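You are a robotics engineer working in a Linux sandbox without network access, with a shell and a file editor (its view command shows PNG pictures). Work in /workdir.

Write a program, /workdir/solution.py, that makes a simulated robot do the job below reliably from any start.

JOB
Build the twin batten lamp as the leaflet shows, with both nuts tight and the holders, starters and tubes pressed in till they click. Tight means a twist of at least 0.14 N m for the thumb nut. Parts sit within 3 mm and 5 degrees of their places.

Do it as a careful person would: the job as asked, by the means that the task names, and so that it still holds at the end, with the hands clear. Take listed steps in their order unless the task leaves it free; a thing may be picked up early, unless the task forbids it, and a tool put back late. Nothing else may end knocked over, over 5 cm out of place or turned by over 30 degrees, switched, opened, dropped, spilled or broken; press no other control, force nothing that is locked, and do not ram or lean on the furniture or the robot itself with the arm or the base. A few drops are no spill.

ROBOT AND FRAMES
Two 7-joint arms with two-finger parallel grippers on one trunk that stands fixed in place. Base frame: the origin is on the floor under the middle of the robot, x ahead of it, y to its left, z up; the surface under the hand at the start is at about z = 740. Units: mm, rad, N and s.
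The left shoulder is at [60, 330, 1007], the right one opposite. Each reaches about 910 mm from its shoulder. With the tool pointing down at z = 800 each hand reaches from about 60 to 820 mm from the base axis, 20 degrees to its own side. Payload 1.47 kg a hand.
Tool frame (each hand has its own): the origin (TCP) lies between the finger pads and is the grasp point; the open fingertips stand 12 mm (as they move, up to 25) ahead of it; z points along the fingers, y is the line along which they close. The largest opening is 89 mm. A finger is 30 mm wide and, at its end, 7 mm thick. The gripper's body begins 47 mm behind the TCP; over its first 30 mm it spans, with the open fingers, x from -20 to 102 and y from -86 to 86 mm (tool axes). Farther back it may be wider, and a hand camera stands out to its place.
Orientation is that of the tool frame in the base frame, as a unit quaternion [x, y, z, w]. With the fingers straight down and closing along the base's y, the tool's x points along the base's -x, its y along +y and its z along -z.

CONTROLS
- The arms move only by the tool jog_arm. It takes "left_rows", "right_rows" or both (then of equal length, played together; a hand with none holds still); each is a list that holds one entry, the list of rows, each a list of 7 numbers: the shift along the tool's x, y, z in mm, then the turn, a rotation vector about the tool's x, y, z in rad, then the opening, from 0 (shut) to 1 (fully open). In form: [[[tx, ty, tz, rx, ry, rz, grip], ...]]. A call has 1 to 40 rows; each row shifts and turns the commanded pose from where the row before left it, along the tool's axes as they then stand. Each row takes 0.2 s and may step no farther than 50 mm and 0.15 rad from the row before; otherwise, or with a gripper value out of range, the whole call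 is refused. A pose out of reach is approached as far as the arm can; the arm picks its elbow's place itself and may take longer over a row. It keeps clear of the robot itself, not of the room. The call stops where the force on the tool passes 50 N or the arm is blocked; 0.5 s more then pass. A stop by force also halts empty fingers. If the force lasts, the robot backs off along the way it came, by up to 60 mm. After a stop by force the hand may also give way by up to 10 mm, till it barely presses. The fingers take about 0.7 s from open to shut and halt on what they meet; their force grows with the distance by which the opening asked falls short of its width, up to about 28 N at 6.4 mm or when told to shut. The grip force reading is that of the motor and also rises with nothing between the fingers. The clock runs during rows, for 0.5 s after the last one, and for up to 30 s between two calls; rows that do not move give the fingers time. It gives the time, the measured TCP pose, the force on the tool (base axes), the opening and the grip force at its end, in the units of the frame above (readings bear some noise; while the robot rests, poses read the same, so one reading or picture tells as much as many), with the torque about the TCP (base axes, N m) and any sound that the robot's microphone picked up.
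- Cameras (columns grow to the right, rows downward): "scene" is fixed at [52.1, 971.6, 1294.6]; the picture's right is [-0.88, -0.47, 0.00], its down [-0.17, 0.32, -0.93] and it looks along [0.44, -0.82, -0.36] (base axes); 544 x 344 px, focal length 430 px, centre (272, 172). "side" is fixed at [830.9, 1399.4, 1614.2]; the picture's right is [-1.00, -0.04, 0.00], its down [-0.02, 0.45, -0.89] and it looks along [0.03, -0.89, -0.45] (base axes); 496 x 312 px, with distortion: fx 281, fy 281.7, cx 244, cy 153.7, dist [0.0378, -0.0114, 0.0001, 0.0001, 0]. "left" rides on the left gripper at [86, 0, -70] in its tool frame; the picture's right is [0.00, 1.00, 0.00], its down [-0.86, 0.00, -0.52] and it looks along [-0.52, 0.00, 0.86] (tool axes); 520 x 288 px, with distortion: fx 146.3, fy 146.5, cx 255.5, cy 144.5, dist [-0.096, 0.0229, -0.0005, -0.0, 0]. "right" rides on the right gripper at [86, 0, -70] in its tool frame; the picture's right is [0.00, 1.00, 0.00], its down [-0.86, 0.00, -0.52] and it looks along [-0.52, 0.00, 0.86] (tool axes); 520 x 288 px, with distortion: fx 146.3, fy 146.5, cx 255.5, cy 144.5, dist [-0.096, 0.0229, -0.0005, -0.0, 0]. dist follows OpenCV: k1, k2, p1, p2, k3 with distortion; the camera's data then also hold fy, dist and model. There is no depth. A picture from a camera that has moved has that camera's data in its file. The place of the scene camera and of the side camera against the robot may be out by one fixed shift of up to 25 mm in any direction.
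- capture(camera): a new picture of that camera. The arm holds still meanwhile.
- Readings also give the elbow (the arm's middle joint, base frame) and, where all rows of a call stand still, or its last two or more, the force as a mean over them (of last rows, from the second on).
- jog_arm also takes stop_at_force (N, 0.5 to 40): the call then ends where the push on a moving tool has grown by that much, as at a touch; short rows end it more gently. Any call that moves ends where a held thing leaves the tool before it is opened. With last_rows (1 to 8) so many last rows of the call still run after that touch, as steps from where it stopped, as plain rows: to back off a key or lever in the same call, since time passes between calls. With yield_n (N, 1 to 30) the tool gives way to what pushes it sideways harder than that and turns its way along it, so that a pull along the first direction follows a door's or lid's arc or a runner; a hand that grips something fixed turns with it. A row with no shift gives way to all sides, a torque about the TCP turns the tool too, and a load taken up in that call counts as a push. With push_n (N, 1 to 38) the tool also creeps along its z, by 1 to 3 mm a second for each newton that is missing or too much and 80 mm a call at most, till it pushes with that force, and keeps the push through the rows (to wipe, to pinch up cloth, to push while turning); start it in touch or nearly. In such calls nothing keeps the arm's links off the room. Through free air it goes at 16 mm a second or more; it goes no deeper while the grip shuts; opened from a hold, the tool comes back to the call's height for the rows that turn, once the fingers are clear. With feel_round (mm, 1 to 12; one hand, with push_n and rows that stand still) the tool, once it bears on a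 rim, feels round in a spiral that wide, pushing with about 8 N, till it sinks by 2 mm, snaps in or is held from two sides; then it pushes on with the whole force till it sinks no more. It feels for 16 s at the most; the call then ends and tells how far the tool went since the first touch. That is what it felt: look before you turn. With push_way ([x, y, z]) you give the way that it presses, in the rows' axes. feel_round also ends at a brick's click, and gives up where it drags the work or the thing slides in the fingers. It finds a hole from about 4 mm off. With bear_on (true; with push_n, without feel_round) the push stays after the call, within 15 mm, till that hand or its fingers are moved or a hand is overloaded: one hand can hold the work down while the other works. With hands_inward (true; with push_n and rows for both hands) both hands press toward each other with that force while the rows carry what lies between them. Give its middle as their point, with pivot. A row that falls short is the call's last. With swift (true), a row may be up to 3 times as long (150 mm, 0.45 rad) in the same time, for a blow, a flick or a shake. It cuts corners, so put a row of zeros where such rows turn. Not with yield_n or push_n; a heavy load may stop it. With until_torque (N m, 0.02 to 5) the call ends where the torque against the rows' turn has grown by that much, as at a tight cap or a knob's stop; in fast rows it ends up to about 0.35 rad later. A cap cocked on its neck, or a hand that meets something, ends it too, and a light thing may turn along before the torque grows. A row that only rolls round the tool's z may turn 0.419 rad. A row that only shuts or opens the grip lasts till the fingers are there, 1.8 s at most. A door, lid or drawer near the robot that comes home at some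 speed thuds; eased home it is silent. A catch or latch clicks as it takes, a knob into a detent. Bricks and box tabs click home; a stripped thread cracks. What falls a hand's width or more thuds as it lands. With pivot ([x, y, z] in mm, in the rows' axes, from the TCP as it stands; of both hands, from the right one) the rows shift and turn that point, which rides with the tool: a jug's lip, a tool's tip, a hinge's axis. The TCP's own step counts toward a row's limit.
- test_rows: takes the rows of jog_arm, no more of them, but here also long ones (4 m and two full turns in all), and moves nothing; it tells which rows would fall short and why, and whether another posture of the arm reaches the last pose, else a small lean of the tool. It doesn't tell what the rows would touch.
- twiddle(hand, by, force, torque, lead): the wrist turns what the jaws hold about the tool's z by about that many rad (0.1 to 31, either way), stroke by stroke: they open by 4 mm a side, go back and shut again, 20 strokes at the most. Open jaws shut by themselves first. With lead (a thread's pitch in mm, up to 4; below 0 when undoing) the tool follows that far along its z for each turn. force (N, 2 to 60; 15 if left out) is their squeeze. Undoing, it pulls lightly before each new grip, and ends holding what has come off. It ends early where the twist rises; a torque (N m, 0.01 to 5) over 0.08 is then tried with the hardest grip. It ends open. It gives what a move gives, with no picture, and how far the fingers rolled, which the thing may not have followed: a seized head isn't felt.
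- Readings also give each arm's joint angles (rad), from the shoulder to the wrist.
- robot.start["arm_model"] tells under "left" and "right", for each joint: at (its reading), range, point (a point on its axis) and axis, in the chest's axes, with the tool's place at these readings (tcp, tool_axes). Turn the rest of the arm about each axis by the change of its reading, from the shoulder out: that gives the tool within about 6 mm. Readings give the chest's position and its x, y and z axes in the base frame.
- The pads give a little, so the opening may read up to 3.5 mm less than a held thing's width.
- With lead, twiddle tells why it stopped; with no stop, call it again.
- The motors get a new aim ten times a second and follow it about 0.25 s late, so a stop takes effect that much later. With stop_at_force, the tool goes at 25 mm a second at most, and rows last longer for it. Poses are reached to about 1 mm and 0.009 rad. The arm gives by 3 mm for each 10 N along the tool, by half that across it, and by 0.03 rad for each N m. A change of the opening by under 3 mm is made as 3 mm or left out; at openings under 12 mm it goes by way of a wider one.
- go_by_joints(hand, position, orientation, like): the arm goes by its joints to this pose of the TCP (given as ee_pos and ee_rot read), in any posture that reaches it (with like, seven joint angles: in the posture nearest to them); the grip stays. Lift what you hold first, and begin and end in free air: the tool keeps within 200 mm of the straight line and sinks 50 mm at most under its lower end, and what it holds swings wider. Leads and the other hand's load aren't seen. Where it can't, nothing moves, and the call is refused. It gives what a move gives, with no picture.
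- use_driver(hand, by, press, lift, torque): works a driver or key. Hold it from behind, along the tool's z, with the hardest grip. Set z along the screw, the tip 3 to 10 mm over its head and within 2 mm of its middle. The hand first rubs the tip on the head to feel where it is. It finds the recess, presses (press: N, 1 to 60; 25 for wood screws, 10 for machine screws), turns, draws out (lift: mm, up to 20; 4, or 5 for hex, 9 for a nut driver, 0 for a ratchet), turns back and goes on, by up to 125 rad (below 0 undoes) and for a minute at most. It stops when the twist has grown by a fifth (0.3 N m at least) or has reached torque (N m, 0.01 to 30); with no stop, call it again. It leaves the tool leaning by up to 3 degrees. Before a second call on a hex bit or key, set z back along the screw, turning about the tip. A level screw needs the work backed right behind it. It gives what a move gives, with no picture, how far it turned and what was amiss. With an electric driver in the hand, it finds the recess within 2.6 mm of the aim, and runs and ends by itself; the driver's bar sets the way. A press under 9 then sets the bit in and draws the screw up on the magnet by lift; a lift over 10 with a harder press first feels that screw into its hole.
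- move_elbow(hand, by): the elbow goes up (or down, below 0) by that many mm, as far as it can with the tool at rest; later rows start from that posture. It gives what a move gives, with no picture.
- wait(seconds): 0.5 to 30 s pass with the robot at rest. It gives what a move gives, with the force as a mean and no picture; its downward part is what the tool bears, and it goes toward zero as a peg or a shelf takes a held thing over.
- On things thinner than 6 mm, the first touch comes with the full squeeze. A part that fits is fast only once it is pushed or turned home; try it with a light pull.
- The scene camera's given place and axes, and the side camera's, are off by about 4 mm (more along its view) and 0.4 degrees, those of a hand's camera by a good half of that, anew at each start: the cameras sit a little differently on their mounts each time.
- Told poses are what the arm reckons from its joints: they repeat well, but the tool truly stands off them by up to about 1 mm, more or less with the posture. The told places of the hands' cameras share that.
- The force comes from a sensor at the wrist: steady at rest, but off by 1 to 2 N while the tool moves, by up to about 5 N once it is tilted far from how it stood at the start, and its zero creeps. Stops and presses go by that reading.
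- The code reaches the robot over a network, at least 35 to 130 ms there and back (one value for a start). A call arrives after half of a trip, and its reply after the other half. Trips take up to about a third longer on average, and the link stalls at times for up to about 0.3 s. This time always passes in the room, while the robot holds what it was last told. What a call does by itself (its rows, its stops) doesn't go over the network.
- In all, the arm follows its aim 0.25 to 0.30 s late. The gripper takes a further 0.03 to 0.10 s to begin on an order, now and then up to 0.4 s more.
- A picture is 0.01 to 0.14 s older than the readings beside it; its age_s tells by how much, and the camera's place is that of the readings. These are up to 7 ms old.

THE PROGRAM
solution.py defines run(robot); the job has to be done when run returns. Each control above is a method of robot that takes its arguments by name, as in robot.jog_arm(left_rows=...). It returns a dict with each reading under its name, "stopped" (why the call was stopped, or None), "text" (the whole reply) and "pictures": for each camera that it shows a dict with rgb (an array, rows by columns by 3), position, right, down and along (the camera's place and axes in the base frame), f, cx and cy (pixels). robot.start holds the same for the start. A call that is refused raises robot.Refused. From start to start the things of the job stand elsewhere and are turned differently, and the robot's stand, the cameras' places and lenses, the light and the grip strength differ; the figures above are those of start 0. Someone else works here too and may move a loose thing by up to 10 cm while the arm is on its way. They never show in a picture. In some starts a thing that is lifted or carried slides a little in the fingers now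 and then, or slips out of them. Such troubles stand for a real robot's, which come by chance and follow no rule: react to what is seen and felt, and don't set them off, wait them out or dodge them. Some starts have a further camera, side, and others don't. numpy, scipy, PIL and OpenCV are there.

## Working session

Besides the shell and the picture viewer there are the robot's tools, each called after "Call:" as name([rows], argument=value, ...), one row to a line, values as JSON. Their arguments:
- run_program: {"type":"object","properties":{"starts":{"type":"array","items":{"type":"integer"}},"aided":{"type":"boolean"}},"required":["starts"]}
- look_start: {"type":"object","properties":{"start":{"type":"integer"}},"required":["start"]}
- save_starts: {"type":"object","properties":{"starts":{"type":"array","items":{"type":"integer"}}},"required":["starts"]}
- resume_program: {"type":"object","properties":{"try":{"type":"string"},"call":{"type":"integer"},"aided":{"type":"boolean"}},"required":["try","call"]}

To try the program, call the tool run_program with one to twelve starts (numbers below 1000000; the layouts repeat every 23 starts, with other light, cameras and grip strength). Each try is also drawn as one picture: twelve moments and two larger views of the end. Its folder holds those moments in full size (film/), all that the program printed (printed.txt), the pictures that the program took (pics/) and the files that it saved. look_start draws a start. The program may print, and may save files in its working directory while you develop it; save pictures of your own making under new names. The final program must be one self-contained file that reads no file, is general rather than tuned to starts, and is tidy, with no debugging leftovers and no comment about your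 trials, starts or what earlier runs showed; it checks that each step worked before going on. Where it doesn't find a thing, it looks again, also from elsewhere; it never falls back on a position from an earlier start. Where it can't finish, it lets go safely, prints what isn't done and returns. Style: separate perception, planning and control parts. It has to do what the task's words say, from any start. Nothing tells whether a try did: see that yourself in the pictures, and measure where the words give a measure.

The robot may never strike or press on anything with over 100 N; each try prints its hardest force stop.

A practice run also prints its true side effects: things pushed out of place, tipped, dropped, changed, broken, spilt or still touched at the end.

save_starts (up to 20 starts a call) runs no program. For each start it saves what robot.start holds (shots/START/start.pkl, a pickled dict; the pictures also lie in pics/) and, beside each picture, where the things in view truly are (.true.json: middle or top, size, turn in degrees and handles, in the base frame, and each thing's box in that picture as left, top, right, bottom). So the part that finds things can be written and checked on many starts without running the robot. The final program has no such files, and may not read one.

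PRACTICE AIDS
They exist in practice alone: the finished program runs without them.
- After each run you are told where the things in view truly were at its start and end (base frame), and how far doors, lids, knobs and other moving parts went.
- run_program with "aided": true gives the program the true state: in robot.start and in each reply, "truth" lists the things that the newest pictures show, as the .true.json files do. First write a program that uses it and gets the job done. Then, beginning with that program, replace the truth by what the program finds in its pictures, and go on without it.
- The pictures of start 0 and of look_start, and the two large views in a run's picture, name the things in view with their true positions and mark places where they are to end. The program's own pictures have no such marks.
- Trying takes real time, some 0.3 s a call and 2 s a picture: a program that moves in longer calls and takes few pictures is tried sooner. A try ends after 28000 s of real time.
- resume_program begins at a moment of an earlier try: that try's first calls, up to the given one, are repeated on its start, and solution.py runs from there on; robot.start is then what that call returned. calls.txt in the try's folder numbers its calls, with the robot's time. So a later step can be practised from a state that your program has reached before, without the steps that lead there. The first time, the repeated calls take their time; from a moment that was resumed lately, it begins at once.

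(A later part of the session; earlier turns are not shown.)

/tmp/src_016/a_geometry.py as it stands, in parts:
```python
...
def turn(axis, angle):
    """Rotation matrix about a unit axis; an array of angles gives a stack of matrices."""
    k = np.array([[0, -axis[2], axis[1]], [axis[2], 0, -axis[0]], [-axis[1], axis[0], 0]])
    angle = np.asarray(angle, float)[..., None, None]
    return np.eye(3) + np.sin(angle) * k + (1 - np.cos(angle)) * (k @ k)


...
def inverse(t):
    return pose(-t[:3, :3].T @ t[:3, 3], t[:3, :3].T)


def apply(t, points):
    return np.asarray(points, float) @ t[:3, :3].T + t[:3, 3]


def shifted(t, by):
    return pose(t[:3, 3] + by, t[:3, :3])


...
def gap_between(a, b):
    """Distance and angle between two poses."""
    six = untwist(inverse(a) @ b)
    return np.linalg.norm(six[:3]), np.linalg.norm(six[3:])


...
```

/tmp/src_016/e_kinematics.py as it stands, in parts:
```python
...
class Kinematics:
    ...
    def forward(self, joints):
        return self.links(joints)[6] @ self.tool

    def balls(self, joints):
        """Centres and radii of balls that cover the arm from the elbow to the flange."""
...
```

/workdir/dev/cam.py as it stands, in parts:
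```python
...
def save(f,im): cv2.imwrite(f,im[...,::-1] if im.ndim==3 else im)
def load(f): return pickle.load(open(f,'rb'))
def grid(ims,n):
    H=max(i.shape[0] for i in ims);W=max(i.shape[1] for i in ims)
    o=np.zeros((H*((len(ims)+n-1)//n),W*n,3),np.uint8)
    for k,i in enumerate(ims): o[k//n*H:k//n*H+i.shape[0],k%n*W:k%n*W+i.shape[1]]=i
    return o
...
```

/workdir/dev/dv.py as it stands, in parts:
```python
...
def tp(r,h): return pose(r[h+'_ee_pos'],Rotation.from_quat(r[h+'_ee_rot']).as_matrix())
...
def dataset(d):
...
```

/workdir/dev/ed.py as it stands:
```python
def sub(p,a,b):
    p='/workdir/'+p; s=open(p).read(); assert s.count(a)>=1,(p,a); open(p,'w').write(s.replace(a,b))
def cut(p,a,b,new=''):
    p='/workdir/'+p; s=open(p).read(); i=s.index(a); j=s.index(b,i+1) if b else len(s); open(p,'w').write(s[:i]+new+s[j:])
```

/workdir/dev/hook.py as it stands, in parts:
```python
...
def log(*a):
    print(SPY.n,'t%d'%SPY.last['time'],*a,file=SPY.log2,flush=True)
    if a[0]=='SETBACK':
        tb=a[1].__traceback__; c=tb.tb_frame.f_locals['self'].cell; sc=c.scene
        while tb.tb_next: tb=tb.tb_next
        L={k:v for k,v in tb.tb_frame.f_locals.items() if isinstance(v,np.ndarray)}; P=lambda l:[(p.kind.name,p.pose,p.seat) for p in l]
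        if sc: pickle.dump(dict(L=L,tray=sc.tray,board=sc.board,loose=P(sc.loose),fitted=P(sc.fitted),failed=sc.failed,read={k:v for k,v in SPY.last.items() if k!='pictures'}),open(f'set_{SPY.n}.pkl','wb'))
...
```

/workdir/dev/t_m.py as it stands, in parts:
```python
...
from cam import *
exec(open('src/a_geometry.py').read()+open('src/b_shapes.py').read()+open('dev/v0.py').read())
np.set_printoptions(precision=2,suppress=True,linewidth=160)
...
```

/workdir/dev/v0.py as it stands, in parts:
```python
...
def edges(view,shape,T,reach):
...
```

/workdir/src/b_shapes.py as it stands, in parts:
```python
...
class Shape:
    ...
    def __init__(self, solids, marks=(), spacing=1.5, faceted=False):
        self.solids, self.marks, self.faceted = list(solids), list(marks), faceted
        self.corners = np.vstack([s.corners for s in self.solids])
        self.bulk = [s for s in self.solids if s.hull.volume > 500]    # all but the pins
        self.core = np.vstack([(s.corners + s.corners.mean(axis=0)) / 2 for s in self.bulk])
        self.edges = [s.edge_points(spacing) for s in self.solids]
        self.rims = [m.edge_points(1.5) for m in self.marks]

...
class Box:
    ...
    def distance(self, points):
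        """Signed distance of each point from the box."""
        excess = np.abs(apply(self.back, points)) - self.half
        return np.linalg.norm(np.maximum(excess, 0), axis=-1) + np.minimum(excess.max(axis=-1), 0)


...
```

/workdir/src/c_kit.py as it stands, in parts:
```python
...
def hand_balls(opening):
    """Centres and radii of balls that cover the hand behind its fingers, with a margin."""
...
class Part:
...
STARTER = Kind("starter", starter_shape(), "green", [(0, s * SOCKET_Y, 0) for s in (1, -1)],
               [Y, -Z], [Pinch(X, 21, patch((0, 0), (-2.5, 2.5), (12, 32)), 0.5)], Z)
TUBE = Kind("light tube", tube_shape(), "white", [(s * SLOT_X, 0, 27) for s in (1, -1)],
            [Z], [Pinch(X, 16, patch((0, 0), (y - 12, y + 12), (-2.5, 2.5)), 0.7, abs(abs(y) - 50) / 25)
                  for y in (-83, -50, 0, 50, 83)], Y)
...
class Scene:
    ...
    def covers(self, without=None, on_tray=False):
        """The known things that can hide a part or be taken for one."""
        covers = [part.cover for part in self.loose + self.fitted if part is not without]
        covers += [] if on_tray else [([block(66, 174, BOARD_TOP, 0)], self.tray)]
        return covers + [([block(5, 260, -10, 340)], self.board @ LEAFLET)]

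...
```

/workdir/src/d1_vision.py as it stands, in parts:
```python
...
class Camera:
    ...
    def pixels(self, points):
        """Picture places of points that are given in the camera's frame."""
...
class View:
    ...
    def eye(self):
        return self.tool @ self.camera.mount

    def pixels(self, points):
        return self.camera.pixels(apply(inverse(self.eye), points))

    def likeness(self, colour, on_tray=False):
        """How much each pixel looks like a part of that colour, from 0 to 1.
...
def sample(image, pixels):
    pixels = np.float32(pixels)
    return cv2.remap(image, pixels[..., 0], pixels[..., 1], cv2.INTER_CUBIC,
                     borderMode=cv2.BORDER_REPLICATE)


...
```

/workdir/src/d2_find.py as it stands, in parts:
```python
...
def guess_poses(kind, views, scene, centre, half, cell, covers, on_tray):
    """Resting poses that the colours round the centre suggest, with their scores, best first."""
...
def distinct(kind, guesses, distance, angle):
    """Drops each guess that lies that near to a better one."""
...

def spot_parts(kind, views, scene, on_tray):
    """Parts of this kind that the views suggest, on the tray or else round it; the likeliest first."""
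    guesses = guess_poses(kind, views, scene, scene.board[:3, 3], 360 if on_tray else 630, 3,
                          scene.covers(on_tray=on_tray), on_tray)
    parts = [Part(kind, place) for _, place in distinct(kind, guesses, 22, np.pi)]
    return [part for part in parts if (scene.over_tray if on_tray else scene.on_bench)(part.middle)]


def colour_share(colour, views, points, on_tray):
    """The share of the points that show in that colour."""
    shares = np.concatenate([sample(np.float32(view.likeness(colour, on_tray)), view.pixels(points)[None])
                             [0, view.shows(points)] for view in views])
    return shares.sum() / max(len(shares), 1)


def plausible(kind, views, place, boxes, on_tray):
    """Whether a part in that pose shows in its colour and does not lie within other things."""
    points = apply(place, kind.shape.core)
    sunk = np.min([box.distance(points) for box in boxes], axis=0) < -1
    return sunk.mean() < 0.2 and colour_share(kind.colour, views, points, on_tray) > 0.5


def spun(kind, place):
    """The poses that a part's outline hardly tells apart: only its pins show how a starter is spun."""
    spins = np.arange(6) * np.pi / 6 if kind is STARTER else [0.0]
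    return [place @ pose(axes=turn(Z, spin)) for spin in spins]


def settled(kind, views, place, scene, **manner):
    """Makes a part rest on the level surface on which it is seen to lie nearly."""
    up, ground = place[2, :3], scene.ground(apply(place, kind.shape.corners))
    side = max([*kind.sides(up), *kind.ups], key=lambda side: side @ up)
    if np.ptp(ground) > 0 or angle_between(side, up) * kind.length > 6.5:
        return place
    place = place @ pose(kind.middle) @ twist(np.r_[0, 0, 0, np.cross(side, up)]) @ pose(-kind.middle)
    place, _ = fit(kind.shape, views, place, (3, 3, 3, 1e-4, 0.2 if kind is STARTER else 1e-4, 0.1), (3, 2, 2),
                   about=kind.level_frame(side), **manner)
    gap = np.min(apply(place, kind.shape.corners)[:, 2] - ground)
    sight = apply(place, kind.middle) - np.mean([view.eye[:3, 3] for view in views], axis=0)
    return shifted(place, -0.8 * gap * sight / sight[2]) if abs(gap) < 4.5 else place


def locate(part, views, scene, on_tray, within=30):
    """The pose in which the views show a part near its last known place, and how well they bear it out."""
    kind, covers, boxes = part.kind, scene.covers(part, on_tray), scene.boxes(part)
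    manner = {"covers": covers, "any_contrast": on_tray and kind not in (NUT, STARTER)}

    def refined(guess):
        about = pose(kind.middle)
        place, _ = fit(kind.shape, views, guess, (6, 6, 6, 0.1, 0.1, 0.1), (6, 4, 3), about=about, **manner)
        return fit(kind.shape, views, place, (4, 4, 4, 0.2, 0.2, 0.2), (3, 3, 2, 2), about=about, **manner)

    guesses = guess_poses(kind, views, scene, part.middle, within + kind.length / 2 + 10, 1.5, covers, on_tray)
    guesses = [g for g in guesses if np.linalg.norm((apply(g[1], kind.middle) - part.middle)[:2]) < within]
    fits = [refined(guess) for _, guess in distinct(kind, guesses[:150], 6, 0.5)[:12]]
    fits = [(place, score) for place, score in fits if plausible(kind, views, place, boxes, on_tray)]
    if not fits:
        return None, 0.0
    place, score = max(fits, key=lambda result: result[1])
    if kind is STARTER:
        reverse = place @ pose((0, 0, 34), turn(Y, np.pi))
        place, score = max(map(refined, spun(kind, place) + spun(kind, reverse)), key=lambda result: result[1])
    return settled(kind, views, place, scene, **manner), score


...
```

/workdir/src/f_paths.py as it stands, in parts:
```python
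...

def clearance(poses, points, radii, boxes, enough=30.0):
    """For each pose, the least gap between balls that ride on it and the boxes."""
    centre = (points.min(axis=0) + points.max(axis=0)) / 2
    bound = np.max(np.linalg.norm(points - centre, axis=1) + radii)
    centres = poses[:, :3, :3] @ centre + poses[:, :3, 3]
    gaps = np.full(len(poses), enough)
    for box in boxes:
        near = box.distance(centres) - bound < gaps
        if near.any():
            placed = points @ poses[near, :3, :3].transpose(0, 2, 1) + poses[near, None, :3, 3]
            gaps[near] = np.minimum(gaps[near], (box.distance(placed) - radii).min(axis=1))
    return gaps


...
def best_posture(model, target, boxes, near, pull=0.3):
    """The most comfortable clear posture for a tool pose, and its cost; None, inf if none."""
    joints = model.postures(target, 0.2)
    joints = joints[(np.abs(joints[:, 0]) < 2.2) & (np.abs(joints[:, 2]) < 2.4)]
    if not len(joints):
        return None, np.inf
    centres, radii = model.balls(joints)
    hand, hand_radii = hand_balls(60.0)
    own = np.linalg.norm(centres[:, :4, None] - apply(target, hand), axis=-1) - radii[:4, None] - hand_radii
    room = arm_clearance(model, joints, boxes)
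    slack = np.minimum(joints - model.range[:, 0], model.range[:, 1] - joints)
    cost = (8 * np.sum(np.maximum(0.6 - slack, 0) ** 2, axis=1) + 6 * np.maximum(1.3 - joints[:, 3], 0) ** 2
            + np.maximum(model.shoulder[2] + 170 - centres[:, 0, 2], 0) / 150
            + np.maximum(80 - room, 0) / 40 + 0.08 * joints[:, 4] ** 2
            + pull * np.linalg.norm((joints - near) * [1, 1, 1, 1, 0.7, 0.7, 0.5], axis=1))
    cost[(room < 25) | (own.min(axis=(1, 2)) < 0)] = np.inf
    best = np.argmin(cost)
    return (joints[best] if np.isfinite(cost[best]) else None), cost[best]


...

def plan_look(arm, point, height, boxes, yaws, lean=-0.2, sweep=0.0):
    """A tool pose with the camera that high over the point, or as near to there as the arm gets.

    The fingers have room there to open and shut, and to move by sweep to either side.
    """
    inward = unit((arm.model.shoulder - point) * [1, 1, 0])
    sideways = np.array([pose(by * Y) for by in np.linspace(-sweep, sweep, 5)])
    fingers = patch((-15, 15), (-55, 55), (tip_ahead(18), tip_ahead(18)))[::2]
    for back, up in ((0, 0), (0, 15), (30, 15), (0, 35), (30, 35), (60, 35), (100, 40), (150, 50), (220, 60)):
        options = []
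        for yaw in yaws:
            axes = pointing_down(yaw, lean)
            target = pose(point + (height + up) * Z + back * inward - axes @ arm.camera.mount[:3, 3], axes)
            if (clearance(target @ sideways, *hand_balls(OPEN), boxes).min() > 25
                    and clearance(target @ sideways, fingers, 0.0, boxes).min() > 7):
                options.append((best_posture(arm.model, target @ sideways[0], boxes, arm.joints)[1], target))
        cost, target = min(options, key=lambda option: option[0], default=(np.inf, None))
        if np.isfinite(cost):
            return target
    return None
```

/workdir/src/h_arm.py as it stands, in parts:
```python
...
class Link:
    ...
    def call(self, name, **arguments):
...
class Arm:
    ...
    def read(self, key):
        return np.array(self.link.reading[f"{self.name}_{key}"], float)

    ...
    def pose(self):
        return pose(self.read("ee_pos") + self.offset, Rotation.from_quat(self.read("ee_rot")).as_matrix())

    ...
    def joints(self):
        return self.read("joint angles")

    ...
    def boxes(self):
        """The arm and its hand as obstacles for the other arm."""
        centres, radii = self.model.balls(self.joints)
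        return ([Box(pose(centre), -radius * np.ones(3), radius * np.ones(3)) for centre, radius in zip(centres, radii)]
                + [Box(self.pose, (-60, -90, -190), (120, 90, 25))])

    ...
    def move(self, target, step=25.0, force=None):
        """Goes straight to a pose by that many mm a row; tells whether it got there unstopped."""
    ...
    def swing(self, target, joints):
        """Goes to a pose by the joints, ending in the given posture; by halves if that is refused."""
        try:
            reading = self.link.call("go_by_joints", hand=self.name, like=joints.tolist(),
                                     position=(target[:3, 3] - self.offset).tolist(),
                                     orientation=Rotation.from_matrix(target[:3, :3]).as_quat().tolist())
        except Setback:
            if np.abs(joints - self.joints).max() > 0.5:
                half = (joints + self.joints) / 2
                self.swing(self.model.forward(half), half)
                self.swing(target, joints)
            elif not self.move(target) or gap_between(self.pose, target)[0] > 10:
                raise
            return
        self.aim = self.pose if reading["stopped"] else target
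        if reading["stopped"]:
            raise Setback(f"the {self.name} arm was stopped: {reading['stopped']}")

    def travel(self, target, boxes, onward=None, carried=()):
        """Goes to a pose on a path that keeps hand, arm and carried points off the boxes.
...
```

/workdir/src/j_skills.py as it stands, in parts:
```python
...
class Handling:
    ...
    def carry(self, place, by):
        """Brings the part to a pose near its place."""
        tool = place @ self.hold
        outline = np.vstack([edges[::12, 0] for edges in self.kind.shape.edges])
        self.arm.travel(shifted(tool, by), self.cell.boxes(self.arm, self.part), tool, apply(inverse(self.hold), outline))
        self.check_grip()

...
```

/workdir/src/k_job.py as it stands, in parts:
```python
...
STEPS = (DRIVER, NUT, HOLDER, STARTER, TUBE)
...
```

```bash
cd /workdir; cat dev/x.sh dev/hook.py dev/drop.py dev/ed.py dev/st.py dev/t_drop.py; cat dev/sm.py
```

```text
cd /workdir; cat src/*.py dev/hook.py "$@" > solution.py

# ---- development hook ----
import pickle, time, traceback
np.set_printoptions(precision=2, suppress=True, linewidth=200)
class Spy:
    def __init__(s, r):
        s.r=r; s.Refused=r.Refused; s.start=r.start; s.last=r.start; s.n=0; s.truth=r.start.get('truth'); s.tag=''; s.log=open('spy.txt','w'); s.log2=open('log.txt','w'); s.t0=time.time()
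    def __getattr__(s, name):
        def f(**k):
            s.n+=1
            try: r=getattr(s.r,name)(**k)
            except s.Refused as e: print(s.n,name,'REFUSED',e,file=s.log,flush=True); raise
            if name=='capture':
                h=k['camera']; d=dict(r['pictures'][h]); d['read']={a:v for a,v in s.last.items() if a not in('pictures','arm_model')}; d['truth']=s.truth=r.get('truth'); d['hand']=h; d['tag']=s.tag
                pickle.dump(d,open(f'cap_{s.n:04d}.pkl','wb')); print(s.n,'capture',h,file=s.log,flush=True)
            else:
                s.last=r; h=k.get('hand') or ('left' if 'left_rows' in k else 'right')
                o={a:v for a,v in k.items() if a not in('hand','position','orientation','like') and 'rows' not in a}
                if 'like' in k: o['dq']=round(float(np.abs(np.array(k['like'])-r[h+'_joint angles']).max()),2); o['q']=r[h+'_joint angles']
                x=[x[:140] for x in r['text'].split('chest axes')[1].split('\n')[1:] if 'head pan' not in x]
                print(s.n,name[:4],h[0],r['time'],'rt%d'%(time.time()-s.t0),r[h+'_ee_pos'],'F',r[h+'_wrist_force'],'w',r[h+'_opening'],o or '',x or '',file=s.log,flush=True)
                for y in x:
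                    if 'heard' in y and y.strip()!='heard: snap': log('SOUND',y)
            return r
        return f
def log(*a):
    print(SPY.n,'t%d'%SPY.last['time'],*a,file=SPY.log2,flush=True)
    if a[0]=='SETBACK':
        tb=a[1].__traceback__; c=tb.tb_frame.f_locals['self'].cell; sc=c.scene
        while tb.tb_next: tb=tb.tb_next
        L={k:v for k,v in tb.tb_frame.f_locals.items() if isinstance(v,np.ndarray)}; P=lambda l:[(p.kind.name,p.pose,p.seat) for p in l]
        if sc: pickle.dump(dict(L=L,tray=sc.tray,board=sc.board,loose=P(sc.loose),fitted=P(sc.fitted),failed=sc.failed,read={k:v for k,v in SPY.last.items() if k!='pictures'}),open(f'set_{SPY.n}.pkl','wb'))
def tag(*a): SPY.tag=a if len(a)>1 else a[0]
def dev_truth(part):
    T=[t for t in SPY.truth or [] if t['name']==part.kind.name]
    if T: t=min(T,key=lambda t:np.linalg.norm(np.array(t['centre'])-part.middle)); return t['centre'],t['yaw'],t['tilt']
def dev_cal(cell):
    for h,a in cell.arms.items(): pickle.dump((a.camera.__dict__,shifted(cell.scene.tray,-a.offset)),open(f'cal_{h}.pkl','wb'))
real_run=run
def run(robot):
    global SPY
    SPY=Spy(robot)
    try: real_run(SPY)
    except Exception: log('CRASH',traceback.format_exc()[-900:]); print('CRASH')
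    finally: log('END real %d'%(time.time()-SPY.t0))

# ---- practice harness: lets parts go in mid-carry ----
STARTS={(468, 252, 995): 0, (362, 149, 1090): 1, (442, 139, 1021): 2, (476, 242, 1002): 3, (374, 117, 1074): 4, (423, 188, 1036): 5, (401, 233, 1084): 6, (350, 606, 1046): 7, (418, 199, 1081): 8, (434, 159, 1003): 9, (377, 106, 1089): 10, (482, 93, 1043): 11, (445, 127, 1052): 12, (437, 152, 1016): 13, (431, 170, 1031): 14, (406, 221, 1083): 15, (358, 158, 1098): 16, (396, 240, 1080): 17, (366, 138, 1085): 18, (436, 155, 1030): 19, (368, 133, 1090): 20, (409, 216, 1081): 21, (424, 187, 1014): 22}
def start_no(robot): return STARTS[min(STARTS,key=lambda p:np.linalg.norm(np.subtract(p,robot.start['left_ee_pos'])))]
DROP=dict(p=0.0,now=None,last=None); RNG=np.random.default_rng()
real_carry,real_swing=Handling.carry,Arm.swing
def carry(self,place,by):
    DROP['now']=(self,shifted(place@self.hold,by)) if RNG.random()<(DROP['p'](self) if callable(DROP['p']) else DROP['p']) else None
    try: real_carry(self,place,by)
    finally: DROP['now']=None
def swing(self,target,joints):
    if DROP['now'] and np.allclose(DROP['now'][1],target):
        h=DROP['now'][0]; DROP['now']=None; q=self.joints+min(RNG.uniform(.45,1.1),1)*(joints-self.joints)
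        real_swing(self,self.model.forward(q),q); DROP['last']=h.held
        self.set_opening(self.opening+14); self.set_opening(0); log('DROP',h.kind.name,apply(inverse(h.scene.tray),h.held.middle).round())
        raise Setback('dropped')
    real_swing(self,target,joints)
Handling.carry,Arm.swing=carry,swing
def sub(p,a,b):
    p='/workdir/'+p; s=open(p).read(); assert s.count(a)>=1,(p,a); open(p,'w').write(s.replace(a,b))
def cut(p,a,b,new=''):
    p='/workdir/'+p; s=open(p).read(); i=s.index(a); j=s.index(b,i+1) if b else len(s); open(p,'w').write(s[:i]+new+s[j:])
exec(open('/workdir/dev/pre.py').read()); exec(open('/workdir/dev/fake.py').read())
K={k.name:k for k in (DRIVER,NUT,HOLDER,STARTER,TUBE)}
def state(spec):
    r,n=spec.split(':'); d='/workdir/runs/'+r.replace('s','_start'); s=load(f'{d}/set_{n}.pkl')
    link=Link(Fake(0)); arms=[Arm(link,h) for h in HANDS]; link.reading=s['read']
    sc=Scene(s['tray'],s['board'],[Part(K[k],T) for k,T,_ in s['loose']],[Part(K[k],T,se) for k,T,se in s['fitted']],s['failed'])
    return arms,sc,s
exec(open('/workdir/dev/pre.py').read()); K={k.name:k for k in STEPS}; ims=[]
for d in sorted(glob.glob('/workdir/runs/017_*')):
    V=None
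    for f in sorted(glob.glob(d+'/drop_*.pkl')):
        s=load(f); t=s['truth']; k=K[t['name']]; n=int(f.split('_')[-1][:-4])
        if not any(a in k.name for a in sys.argv[1].split(',')): continue
        if V is None: V,tray=dataset(d)
        c=np.array(t['centre']); order=(TUBE,DRIVER,NUT,STARTER,HOLDER)
        sc=Scene(s['tray'],s['board'],[Part(K[a],T) for a,T,_ in s['loose'] if order.index(K[a])<order.index(k)],[Part(K[a],T,se) for a,T,se in s['fitted']])
        S=[v for v in V if v.tag=='survey' and v.n<n and v.eye[2,3]>1015][-6:]; C=[v for v in V if v.tag[0]=='dropped' and n-5<v.n<=n]
        on=bool(sc.over_tray(c)); t0=time.time(); P=spot_parts(k,S,sc,on); r=next((i for i,p in enumerate(P) if np.linalg.norm((p.middle-c)[:2])<25),None)
        p=P[r] if r is not None else Part(k,k.resting(k.ups[0],0,c-8*Z)); T,score=locate(p,C,sc,on)
        print(d[-2:],n,k.name[-5:],apply(inverse(sc.tray),c).round(),'rank',r,'/',len(P),'%.2f'%score,T is not None and ((apply(T,k.middle)-c).round(1),round(np.degrees(np.arccos(T[2,2]))),t['tilt']),'%.0fs'%(time.time()-t0))
        if T is not None: ims.append(draw(C[0],[(k.shape,T,on)],k=2,box=200))
if ims: save('/tmp/a.png',grid(ims,4))
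import sys,glob,re
num=lambda s:[float(x) for x in re.findall(r'-?\d+\.?\d*',s)]
flt=sys.argv[2].split(',') if len(sys.argv)>2 else None
for d in sorted(glob.glob('/workdir/runs/'+sys.argv[1]+'_*')):
    out=[]; cur=''
    for l in open(d+'/log.txt'):
        w=l.split()
        if len(w)<3 or not w[0].isdigit(): out.append(l.rstrip()); continue
        k=w[2]; r=l.split(None,3)[3].strip() if len(w)>3 else ''; v=num(r)
        if k=='==':
            out.append(cur); m=re.match(r'(.*) (left|right) (None|\(.*?\)) (\d+) (\d+)',r); cur='%s %s %s %s'%(w[0],m[1].split()[-1][:4],m[2][0],'relay' if m[3]=='None' else '')
        elif k=='pre': cur+=' p%.2f'%v[0]
        elif k=='gauge': cur+=' g%.2f(%.1f,%.0f,%.0f)'%(v[0],(v[1]**2+v[2]**2)**.5,(v[4]**2+v[5]**2)**.5,v[6]); nt=0
        elif k=='touch':
            nt+=1
            if abs(v[0])+abs(v[1])>6: cur+=' ref%.1f'%v[5]
            elif nt<8: cur+=' (%.1f %.1f|%.1f)'%tuple(v[3:6])
            else: cur+=' %.1f'%v[5]
        elif k=='coax': cur+='>(%.1f %.1f|%.1f)'%tuple(v[:3])
        elif k=='pressed': cur+=(' H' if 'home' in r else ' P')+('+' if 'True' in r else '-')+'%.1f'%v[2]
        elif k=='force': cur+=' F%.0f/%.0f'%tuple(v[:2])
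        elif k=='twiddle': cur+=' tw%.1f'%v[0]
        elif k=='check': cur+=' c%.2f'%v[0]
        elif k=='laid': cur+=' laid%.1f'%v[0]
        elif k=='tray':
            if v[0]<.85: cur+=' tray%.2f'%v[0]
        elif 'seen with' in l: pass
        else: cur+=' !%s:%s %s'%(w[0],k[:5],r[-48:])
    out.append(cur); print('#',d.split('/')[-1])
    for o in out:
        if o and (not flt or any(f in o for f in flt)): print(o)
```

```bash
cd /workdir; cat dev/pre.py dev/dv.py dev/caps.py dev/t_sur.py dev/e_drop.py; grep -n REFUSED runs/017_*/spy.txt | cut -c1-230 | awk -F: '{c[$1]++; if(c[$1]<4) print}' | head -20
```

```text
import sys,glob,time; sys.path.insert(0,'/workdir/dev')
from cam import load,save,grid,up
exec(compile(''.join(open(f).read() for f in sorted(glob.glob('/workdir/src/*.py'))+['/workdir/dev/dv.py']),'/workdir/solution.py','exec'))
np.set_printoptions(precision=3,suppress=True,linewidth=160)
import pickle
def tp(r,h): return pose(r[h+'_ee_pos'],Rotation.from_quat(r[h+'_ee_rot']).as_matrix())
def mkview(p,cams): h=p['hand']; return View(p['rgb'],cams[h],tp(p['read'],h),p['read'][h+'_opening'])
def cams0():
    s=pickle.load(open('/workdir/shots/0/start.pkl','rb')); c={h:Camera(s['pictures'][h],tp(s,h)) for h in HANDS}
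    import os
    if os.path.exists('/workdir/dev/cams0.pkl'):
        for h,d in pickle.load(open('/workdir/dev/cams0.pkl','rb')).items(): c[h].__dict__.update(d)
    return c
def lying(c,head,mid,el=0):
    z=turn(Z,rad(head))@turn(Y,-rad(el))@X; return pose(np.array(c)-z*mid,axes_from(z,Z))
def draw(view,things,k=3,box=None,at=None):
    im=cv2.resize(view.rgb.astype(np.uint8),None,fx=k,fy=k,interpolation=cv2.INTER_CUBIC); c=None
    for shape,T,*l in things:
        P,_,_=shape.outline(apply(inverse(T),view.eye[:3,3]),None if l and l[0] else T[2,:3]); P=apply(T,P); uv=view.pixels(P)
        if c is None and len(uv): c=(uv.min(0)+uv.max(0))/2
        for u,v in uv[view.shows(P)]: cv2.circle(im,(int(round((u+.5)*k-.5)),int(round((v+.5)*k-.5))),1 if k>3 else 0,(255,0,0),-1)
    if at is not None: c=np.array(at)
    if box:
        c=(np.clip(c,0,[519,287])*k).astype(int); im=cv2.copyMakeBorder(im,box,box,box,box,0)[c[1]:c[1]+2*box,c[0]:c[0]+2*box]
    return im
def dataset(d):
    import glob
    cams={}; tray={}
    for h in HANDS:
        c,T=load(f'{d}/cal_{h}.pkl'); cams[h]=Camera.__new__(Camera); cams[h].__dict__.update(c); tray[h]=T
    out=[]
    for f in sorted(glob.glob(d+'/cap_*.pkl')):
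        p=load(f); v=mkview(p,cams); v.tag=p['tag']; v.truth=p['truth']; v.h=p['hand']; v.n=int(f.split('_')[-1][:-4]); out.append(v)
    for h in HANDS:
        c=[v for v in out if v.tag=='cal' and v.h==h]; top=apply(tray[h],patch((-50,50),(-140,140),(0,0))[::7])
        if c: w=np.median(np.vstack([sample(v.rgb,v.pixels(top)[None])[0,v.shows(top)] for v in c]),axis=0); cams[h].white=w/w.mean()
    return out,tray
def mkscene(T): return Scene(T,T,[],[])
def log(*a): pass
def tag(*a): pass
# usage: caps.py run n1,n2,.. [k] [box] [cols]
exec(open('/workdir/dev/pre.py').read())
K={k.name:k for k in (DRIVER,NUT,HOLDER,STARTER,TUBE)}
ims=[]; k=int(sys.argv[2]); box=int(sys.argv[3]); cols=int(sys.argv[4])
for spec in sys.argv[1].split():
  r,ns=spec.split(':'); d=glob.glob('/workdir/runs/'+r.replace('s','_start'))[0]; cams={}
  for h in HANDS:
    c,T=load(f'{d}/cal_{h}.pkl'); cams[h]=Camera.__new__(Camera); cams[h].__dict__.update(c)
  have=sorted(int(f.split('_')[-1][:-4]) for f in glob.glob(d+'/cap_*.pkl'))
  for n in ns.split(','):
    n=min(have,key=lambda m:abs(m-int(n))); p=load(f'{d}/cap_{n:04d}.pkl'); v=mkview(p,cams); t=p['tag']; th=[]
    if isinstance(t,tuple): th=[(K[t[1]].shape,t[2] if t[0] in('pre','check') else v.tool@inverse(t[2]),t[0]!='pre')]
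    im=draw(v,th,k=k,box=box or None,at=(257,168)); cv2.putText(im,'%s %d %s'%(r,n,t[0] if th else t),(2,14),0,.5,(255,255,0),1); ims.append(im)
save('/tmp/a.png',grid(ims,cols))
exec(open('/workdir/dev/pre.py').read())
for d in sys.argv[1:] or sorted(glob.glob('/workdir/data/*')):
    V,tray=dataset(d if '/' in d else '/workdir/data/'+d); S=[v for v in V if v.tag=='survey']; sc=mkscene(tray["left"]); t0=time.time(); out=d[14:]
    for k in (TUBE,DRIVER,NUT,STARTER,HOLDER):
        tr=np.array([t['centre'] for v in S for t in v.truth if t['name']==k.name])
        R=spot_parts(k,S,sc)[:len(k.seats)+1]; out+=' |'+k.name.split()[-1][0]
        for s,p in R:
            e=np.linalg.norm(tr-p.middle,axis=1).min(); out+=' %d:%s'%(100*s,'%d'%e if e<20 else 'X')
        sc.loose+=[p for s,p in R[:len(k.seats)]]
    print(out,'%.0fs'%(time.time()-t0))

def real_run(robot):
    D,N,H,S,T=STEPS; n=start_no(robot)
    stage,seq={13:(0,[D,D,D,H,H,H,N,T]),15:(0,[D,D,D,H,H,N,N,T]),16:(0,[D,D,D,H,H,H,S,T]),17:(1,[N,N,N,H,H,H,H]),18:(1,[N,N,N,H,H,H,H]),
      19:(2,[H,H,H,H,H,S,S]),20:(3,[S,S,S,T,T,T]),21:(3,[T,T,T,S,S,S])}.get(n,(4,[T]*5))
    job=Job(robot); cell=job.cell; tag('cal'); job.persist(cell.calibrate); dev_cal(cell); job.persist(job.survey)
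    while next(iter(job.undone())) is not STEPS[stage]: job.persist(job.advance)
    DROP['p']=lambda h: 1.0 if h.seat else 0.2
    for kind in seq:
        DROP['last']=None
        try:
            for _ in range(3): Handling(cell,job.next_transfer(kind)).carry_out()
        except Setback as e: log('setback',e)
        if not DROP['last']: continue
        try:
            job.recover(); sc=cell.scene; tag('over'); cell.look_down(cell.arms['left'],apply(sc.board,(110,0,0)),300)
            tr=[t for t in SPY.truth if t['name']==kind.name and not any(np.linalg.norm(p.middle-t['centre'])<5 for p in sc.fitted)]
            t=min(tr,key=lambda t:np.linalg.norm(np.array(t['centre'])-DROP['last'].middle)); c=np.array(t['centre'])
            log('LANDED',apply(inverse(sc.tray),c).round(),t['yaw'],t['tilt'],'found',round(min([999]+[np.linalg.norm(p.middle-c) for p in sc.loose if p.kind is kind])))
            p=Part(kind,kind.resting(kind.ups[0],rad(t['yaw']+90),c)); p.pose=shifted(p.pose,c-p.middle)
            tag('dropped',kind.name,p.pose); cell.close_views(cell.arm_near(c),p); P=lambda l:[(p.kind.name,p.pose,p.seat) for p in l]
            pickle.dump(dict(tray=sc.tray,board=sc.board,loose=P(sc.loose),fitted=P(sc.fitted),failed=[],truth=t,read={k:v for k,v in SPY.last.items() if k!='pictures'}),open(f'drop_{SPY.n}.pkl','wb'))
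        except (Setback,ValueError) as e: log('setback2',e)
runs/017_start13/spy.txt:119:119 go_by_joints REFUSED it found no way there; nothing moved
runs/017_start13/spy.txt:121:121 go_by_joints REFUSED it found no way there; nothing moved
runs/017_start13/spy.txt:123:123 go_by_joints REFUSED it found no way there; nothing moved
runs/017_start15/spy.txt:115:115 go_by_joints REFUSED it found no way there; nothing moved
runs/017_start15/spy.txt:117:117 go_by_joints REFUSED it found no way there; nothing moved
runs/017_start15/spy.txt:119:119 go_by_joints REFUSED it found no way there; nothing moved
runs/017_start17/spy.txt:246:246 go_by_joints REFUSED it found no way there; nothing moved
runs/017_start17/spy.txt:329:329 go_by_joints REFUSED it found no way there; nothing moved
runs/017_start20/spy.txt:594:594 go_by_joints REFUSED it found no way there; nothing moved
runs/017_start20/spy.txt:596:596 go_by_joints REFUSED it found no way there; nothing moved
runs/017_start20/spy.txt:598:598 go_by_joints REFUSED it found no way there; nothing moved
runs/017_start21/spy.txt:602:602 go_by_joints REFUSED it found no way there; nothing moved
runs/017_start21/spy.txt:604:604 go_by_joints REFUSED it found no way there; nothing moved
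runs/017_start21/spy.txt:606:606 go_by_joints REFUSED it found no way there; nothing moved
runs/017_start22/spy.txt:125:125 go_by_joints REFUSED it found no way there; nothing moved
runs/017_start7/spy.txt:276:276 go_by_joints REFUSED it found no way there; nothing moved
runs/017_start7/spy.txt:428:428 go_by_joints REFUSED it found no way there; nothing moved
runs/017_start7/spy.txt:608:608 go_by_joints REFUSED it found no way there; nothing moved
```

```bash
cd /workdir; cat runs/01[3-7]_*/spy.txt | grep REFUSED | cut -d' ' -f2- | sed 's/[0-9.]\+/N/g' | cut -c1-250 | sort | uniq -c | sort -rn | head
```

```text
   1041 go_by_joints REFUSED it found no way there; nothing moved
```

```bash
cd /workdir; sed -n '114,130p' runs/017_start13/spy.txt | cut -c1-210; echo; sed -n '596,620p' runs/017_start21/spy.txt | cut -c1-210; echo;  sed -n '244,249p' runs/017_start17/spy.txt | cut -c1-210
```

```text
114 capture left
115 go_b l 170.9 rt214 [339.5, 386.8, 941.7] F [0.4, -0.7, 0.4] w 89.0 {'dq': 0.05, 'q': [0.532, -1.045, -0.674, 2.794, -0.66, 1.138, 0.335]} 
116 capture left
117 go_b l 173.6 rt218 [299.4, 500.5, 980.5] F [0.1, -0.5, -0.3] w 89.0 {'dq': 0.02, 'q': [0.258, -1.1, -0.731, 2.648, -0.628, 1.286, -0.068]} 
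118 go_b r 175.9 rt220 [508.6, -381.0, 1096.7] F [0.2, -0.4, 0.2] w 89.0 {'dq': 0.01, 'q': [-0.827, -0.796, 0.597, 2.665, -1.196, -0.016, -1.066]} 
119 go_by_joints REFUSED it found no way there; nothing moved
120 go_b r 177.6 rt222 [432.9, -216.3, 938.3] F [-0.2, -0.1, 0.1] w 89.0 {'dq': 0.04, 'q': [-0.873, -0.777, 0.888, 2.651, -1.871, -0.513, -1.199]} 
121 go_by_joints REFUSED it found no way there; nothing moved
122 go_b r 178.9 rt223 [327.1, -206.6, 872.5] F [-0.2, -0.3, 0.1] w 89.0 {'dq': 0.04, 'q': [-0.904, -0.764, 1.04, 2.648, -2.201, -0.77, -1.269]} 
123 go_by_joints REFUSED it found no way there; nothing moved
124 jog_ r 181.2 rt225 [211.9, -240.3, 858.2] F [-0.1, -0.6, -0.4] w 89.0  
125 capture right
126 jog_ r 183.2 rt228 [175.8, -219.6, 857.8] F [0.1, 0.0, -0.2] w 89.0  
127 capture right
128 go_b r 186.8 rt233 [451.2, -55.1, 910.2] F [-0.3, -0.1, -0.1] w 89.0 {'dq': 0.01, 'q': [-0.473, -0.213, 0.984, 2.529, -1.473, 0.023, 0.932]} 
129 go_b r 189.5 rt235 [412.9, -224.5, 857.7] F [0.3, -0.3, -0.4] w 89.0 {'dq': 0.02, 'q': [-0.592, -0.103, 0.941, 2.428, -0.056, 0.925, 2.471]} 
130 capture right

596 capture left
597 go_b l 1186.9 rt1679 [519.2, 135.1, 873.5] F [-0.1, 0.4, 0.1] w 88.8 {'dq': 0.07, 'q': [0.01, 0.133, 0.358, 2.229, 0.138, 0.639, -0.789]} 
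598 capture left
599 jog_ l 1188.0 rt1681 [475.7, 110.0, 873.9] F [-0.5, 0.4, 0.2] w 88.8  
600 capture left
601 go_b l 1190.8 rt1684 [555.0, 178.2, 1014.3] F [-0.5, 0.7, -0.1] w 88.8 {'dq': 0.09, 'q': [-0.723, -0.332, 0.813, 2.512, -1.075, -0.234, -0.895]} 
602 go_by_joints REFUSED it found no way there; nothing moved
603 go_b l 1192.4 rt1685 [447.5, 206.7, 915.5] F [-0.6, 0.8, -0.3] w 88.8 {'dq': 0.05, 'q': [-1.101, -0.476, 1.016, 2.564, -1.813, -0.611, -0.855]} 
604 go_by_joints REFUSED it found no way there; nothing moved
605 go_b l 1193.7 rt1686 [353.6, 257.2, 863.9] F [-0.4, 0.6, -0.1] w 88.8 {'dq': 0.04, 'q': [-1.307, -0.552, 1.134, 2.595, -2.169, -0.812, -0.829]} 
606 go_by_joints REFUSED it found no way there; nothing moved
607 jog_ l 1196.3 rt1688 [237.3, 314.7, 851.6] F [-0.6, 0.6, 0.0] w 88.8  
608 capture left
609 jog_ l 1197.4 rt1690 [237.4, 364.9, 851.5] F [-0.3, 0.4, 0.3] w 88.8  
610 capture left
611 go_by_joints REFUSED it found no way there; nothing moved
612 go_by_joints REFUSED it found no way there; nothing moved
613 jog_ l 1198.9 rt1692 [231.8, 362.5, 866.6] F [-0.5, 0.1, 0.1] w 88.8  
614 go_by_joints REFUSED it found no way there; nothing moved
615 go_by_joints REFUSED it found no way there; nothing moved
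616 jog_ l 1200.0 rt1693 [233.5, 360.6, 872.3] F [-0.5, 0.3, 0.0] w 88.8  
617 go_by_joints REFUSED it found no way there; nothing moved
618 go_by_joints REFUSED it found no way there; nothing moved
619 jog_ l 1201.0 rt1694 [235.7, 359.6, 874.3] F [-0.3, 0.4, 0.2] w 88.8  
620 go_by_joints REFUSED it found no way there; nothing moved

244 jog_ l 341.1 rt426 [576.3, 334.0, 784.6] F [-0.3, 0.4, 0.4] w 20.5  
245 jog_ l 342.5 rt428 [576.7, 333.3, 835.0] F [-0.3, 0.1, 0.2] w 20.5  
246 go_by_joints REFUSED it found no way there; nothing moved
247 go_b l 343.8 rt430 [606.9, 273.4, 1014.2] F [-0.3, -0.3, -0.6] w 20.5 {'dq': 0.01, 'q': [-1.737, -0.201, 1.709, 1.95, 0.463, 0.922, -2.142]} 
248 go_b l 345.1 rt432 [605.9, 277.5, 1083.3] F [0.3, -0.3, -0.7] w 20.5 {'dq': 0.04, 'q': [-1.333, 0.14, 1.271, 1.819, 0.552, 1.103, -2.196]} 
249 go_b l 346.8 rt433 [593.3, 251.5, 866.6] F [1.9, -0.2, -1.3] w 20.5 {'dq': 0.01, 'q': [-0.663, 0.843, 0.565, 1.573, 0.648, 1.424, -2.25]} 
```

```bash
cd /workdir; python3 -c "
from PIL import Image
a=Image.open('start0/pics/000_side.png').convert('RGB'); b=Image.open('start0/pics/000_scene.png').convert('RGB')
a=a.resize((a.width*2,a.height*2),Image.BICUBIC); a.save('/tmp/a.png')"; python3 - <<'E'
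exec(open('/workdir/dev/pre.py').read())
for d,n,h in (('017_start21',608,'left'),('017_start21',610,'left'),('017_start13',125,'right'),('017_start13',127,'right')):
    p=load(f'/workdir/runs/{d}/cap_{n:04d}.pkl'); T=tp(p['read'],h); print(T[:3,3],T[:3,0],T[:3,2],p['read'][h+'_joint angles'],p['read'][h+'_elbow'])
E
sed -n '621,640p' runs/017_start21/spy.txt | grep -v REFUSED | cut -c1-110
```

```text
[237.3 314.7 851.6] [-0.98   0.002  0.199] [-0.199 -0.002 -0.98 ] [-0.892, -0.12, 0.895, 2.562, -3.016, -0.86, -0.103] [90.2, 302.0, 1302.0]
[237.4 364.9 851.5] [-0.98   0.     0.197] [-0.197 -0.002 -0.98 ] [-1.206, -0.124, 0.995, 2.552, -3.058, -0.855, -0.286] [97.9, 306.8, 1301.0]
[ 211.9 -240.3  858.2] [-0.487 -0.851  0.197] [-0.099 -0.17  -0.98 ] [-0.853, -0.555, 1.203, 2.613, -2.677, -0.956, -1.107] [6.1, -192.8, 1266.1]
[ 175.8 -219.6  857.8] [-0.488 -0.851  0.195] [-0.097 -0.169 -0.981] [-0.323, -0.325, 0.991, 2.632, -2.897, -0.892, -0.604] [11.0, -267.0, 1294.2]
622 jog_ l 1201.9 rt1695 [236.3, 358.8, 875.4] F [-0.5, 0.7, -0.3] w 88.8  
625 jog_ l 1202.9 rt1695 [236.6, 358.9, 875.5] F [-0.3, 0.4, -0.1] w 88.8  
628 jog_ l 1203.8 rt1696 [236.6, 358.9, 875.5] F [-0.4, 0.5, 0.0] w 88.8  
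631 jog_ l 1204.8 rt1697 [236.6, 358.9, 875.5] F [-0.4, 0.5, 0.0] w 88.8  
634 jog_ l 1205.8 rt1698 [236.6, 358.9, 875.5] F [-0.6, 0.5, 0.0] w 88.8  
637 jog_ l 1206.7 rt1699 [236.6, 358.9, 875.5] F [-0.3, 0.4, 0.0] w 88.8  
640 jog_ l 1207.7 rt1700 [236.6, 358.9, 875.5] F [-0.4, 0.4, 0.0] w 88.8  
```

View /tmp/a.png

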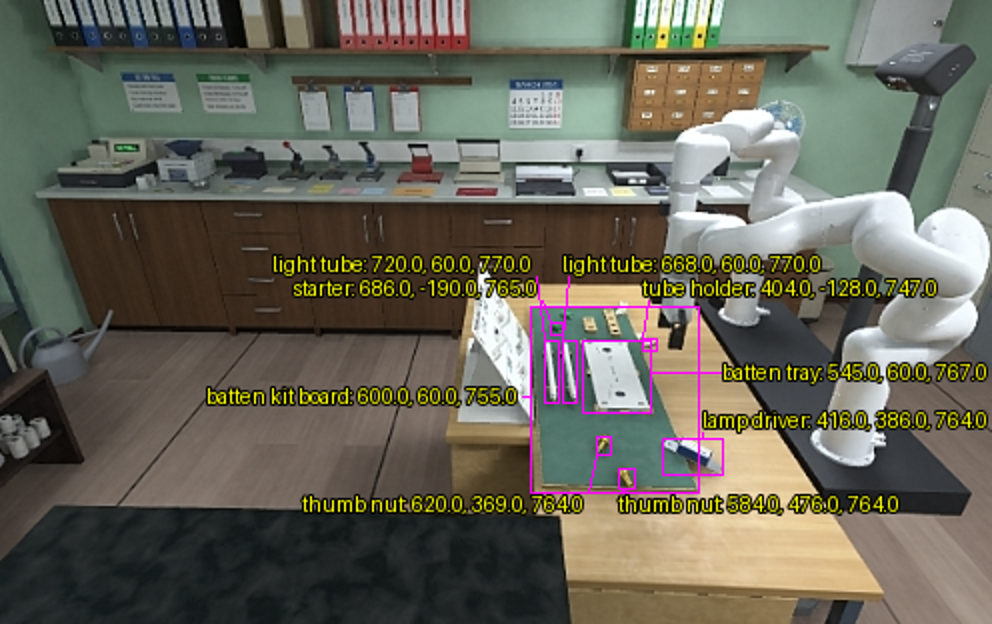

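```bash
cd /workdir; cp -r src /tmp/src_017b; cat > /tmp/e.py <<'E'
exec(open('/workdir/dev/ed.py').read())
# own column
sub('src/f_paths.py','''    if not len(joints):
        return None, np.inf
    centres, radii = model.balls(joints)
    hand, hand_radii = hand_balls(60.0)
    own = np.linalg.norm(centres[:, :4, None] - apply(target, hand), axis=-1) - radii[:4, None] - hand_radii
''','''    hand, hand_radii = hand_balls(60.0)
    hand = apply(target, hand)
    if not len(joints) or np.min(np.linalg.norm((hand - model.shoulder)[:, :2], axis=1) - hand_radii) < COLUMN_ROOM:
        return None, np.inf
    centres, radii = model.balls(joints)
    own = np.linalg.norm(centres[:, :4, None] - hand, axis=-1) - radii[:4, None] - hand_radii
''')
sub('src/f_paths.py','''=

''' if False else '''======


def clearance(''','''======

COLUMN_ROOM = 120.0    # how far the hand stays from the axis of the column on which its arm stands


def clearance(''')
sub('src/f_paths.py','lean=-0.2, sweep=0.0):','lean=-0.2, sweep=0 * Y):')
sub('src/f_paths.py','''and to move by sweep to either side.''','''and to move by sweep (in the tool's axes) and back.''')
sub('src/f_paths.py','[pose(by * Y) for by in','[pose(by) for by in')
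# swing
cut('src/h_arm.py','    def swing(','        self.aim = self.pose if reading','''    def swing(self, target, joints, halvings=3):
        """Goes to a pose by the joints, ending in the given posture; by halves if that is refused."""
        try:
            reading = self.link.call("go_by_joints", hand=self.name, like=joints.tolist(),
                                     position=(target[:3, 3] - self.offset).tolist(),
                                     orientation=Rotation.from_matrix(target[:3, :3]).as_quat().tolist())
        except Setback:
            if halvings and np.abs(joints - self.joints).max() > 0.5:
                half = (joints + self.joints) / 2
                self.swing(self.model.forward(half), half, halvings - 1)
                self.swing(target, joints, halvings - 1)
            elif not self.move(target, force=15) or gap_between(self.pose, target)[0] > 10:
                self.aim = self.pose
                raise
            return
''')
# perception
cut('src/d2_find.py','def spot_parts(','def colour_share(','''def spot_parts(kind, views, scene, on_tray):
    """Parts of this kind that the views suggest, on the tray or else round it; the likeliest first."""
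    guesses = guess_poses(kind, views, scene, scene.board[:3, 3], 360 if on_tray else 630, 3,
                          scene.covers(on_tray=on_tray), on_tray)
    parts = [Part(kind, place) for _, place in distinct(kind, guesses, 22, np.pi)]
    return [part for part in parts if (scene.over_tray if on_tray else scene.on_bench)(part.middle)]


''')
cut('src/d2_find.py','def plausible(','def settled(','''def plausible(kind, views, place, boxes, on_tray):
    """Whether a part in that pose shows in its colour, and lies on other things but not within them."""
    points = apply(place, kind.shape.core)
    sunk = np.min([box.distance(points) for box in boxes], axis=0) < -1
    aloft = min(box.distance(apply(place, kind.shape.skin)).min() for box in boxes) > 9
    return sunk.mean() < 0.2 and not aloft and colour_share(kind.colour, views, points, on_tray) > 0.5


def lookalikes(kind, views, place):
    """Poses that a part's outline hardly tells from the given one, since only its pins differ."""
    if kind is STARTER:
        return [end @ pose(axes=turn(Z, spin)) for end in (place, place @ pose((0, 0, 34), turn(Y, np.pi)))
                for spin in np.arange(6) * np.pi / 6]
    if kind is TUBE:
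        pins = np.outer([*range(-156, -146), *range(147, 157)], Y)
        slid = [place @ pose(by * Y) for by in sorted(range(-36, 37, 2), key=abs)]
        return [max(slid, key=lambda at: sum(sample(view.tones["brass"], view.pixels(apply(at, pins))[None]).sum()
                                             for view in views))]
    return []


''')
cut('src/d2_find.py','    fits = [refined(guess) for _, guess in distinct','    return settled(','''    fits = [refined(guess) for _, guess in distinct(kind, [(1.0, part.pose)] + guesses[:150], 6, 0.5)[:12]]
    fits = [(place, score) for place, score in fits if plausible(kind, views, place, boxes, on_tray)]
    if not fits:
        return None, 0.0
    best = max(fits, key=lambda result: result[1])
    place, score = max(map(refined, lookalikes(kind, views, best[0])), key=lambda result: result[1], default=best)
''')
sub('src/b_shapes.py','''        self.rims = [''','''        self.skin = np.vstack([edges[::7, 0] for edges in self.edges])
        self.rims = [''')
sub('src/j_skills.py','''        outline = np.vstack([edges[::12, 0] for edges in self.kind.shape.edges])
        self.arm.travel(shifted(tool, by), self.cell.boxes(self.arm, self.part), tool, apply(inverse(self.hold), outline))
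''','''        carried = apply(inverse(self.hold), self.kind.shape.skin)
        self.arm.travel(shifted(tool, by), self.cell.boxes(self.arm, self.part), tool, carried)
''')
E
python3 /tmp/e.py; python3 - <<'E'
exec(open('/workdir/dev/pre.py').read())
for k in STEPS: print(k.name,len(k.shape.skin))
E
export OMP_NUM_THREADS=1; timeout 500 python3 dev/t_drop.py driver | cut -c1-150
```

```text
lamp driver 79
thumb nut 115
tube holder 69
starter 162
light tube 490
15 143 river [ 20. 195.   9.] rank 0 / 9 0.72 (array([-0.3, -0.3,  0.4]), 10, 9) 1s
16 155 river [-15. 148.  14.] rank None / 0 0.79 (array([-0.4, -0.7,  0.4]), 1, 0) 1s
```

View /tmp/a.png

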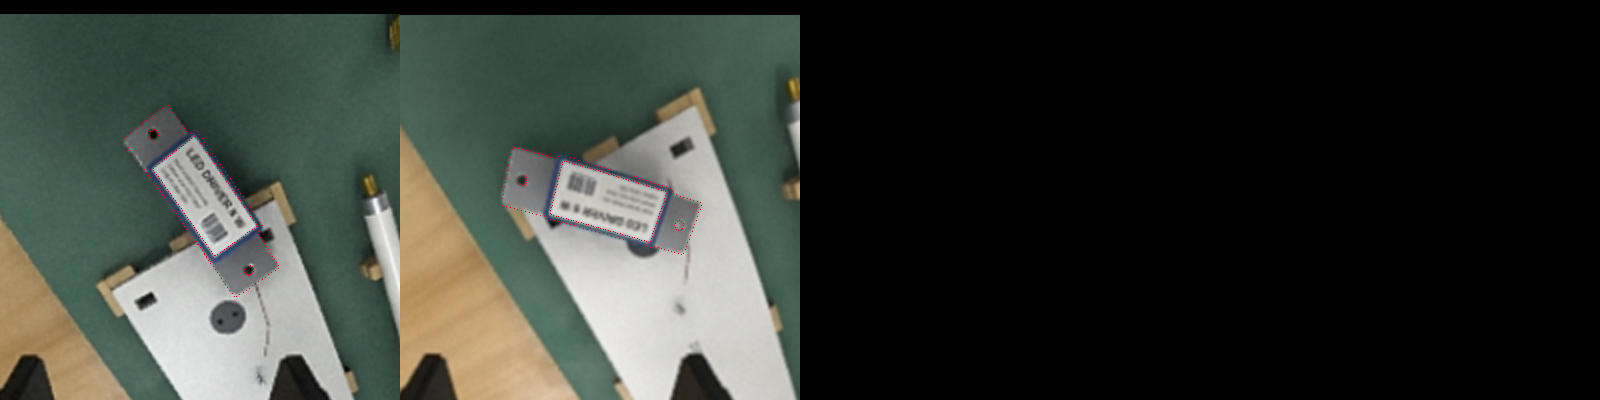

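```bash
cd /workdir; cat > /tmp/t.py <<'E'
exec(open('/workdir/dev/pre.py').read())
V,tray=dataset('/workdir/runs/017_start16'); n=155
S=[v for v in V if v.tag=='survey' and v.n<n and v.eye[2,3]>1015][-6:]
c=np.array(load('/workdir/runs/017_start16/drop_155.pkl')['truth']['centre'])
ims=[[],[],[]]
for v in S[2:]:
    u=v.pixels(c[None])[0].astype(int); print(v.n,u)
    crop=lambda im: cv2.resize(cv2.copyMakeBorder(np.uint8(np.clip(im,0,255)),300,300,300,300,0)[u[1]+250:u[1]+350,u[0]+250:u[0]+350],None,fx=3,fy=3,interpolation=0)
    r, g, b = np.log(v.rgb / v.camera.white + 4).transpose(2, 0, 1)
    g3=lambda m: np.repeat(np.float32(m)[...,None],3,2)*255
    ims[0].append(crop(v.rgb)); ims[1].append(crop(g3(v.likeness('blue',True)))); ims[2].append(crop(g3((b-np.maximum(r,g))*3)))
save('/tmp/a.png',grid(sum(ims,[]),4))
E
OMP_NUM_THREADS=1 python3 /tmp/t.py
```

```text
108 [168   6]
110 [187 149]
112 [347 149]
114 [376   8]
```

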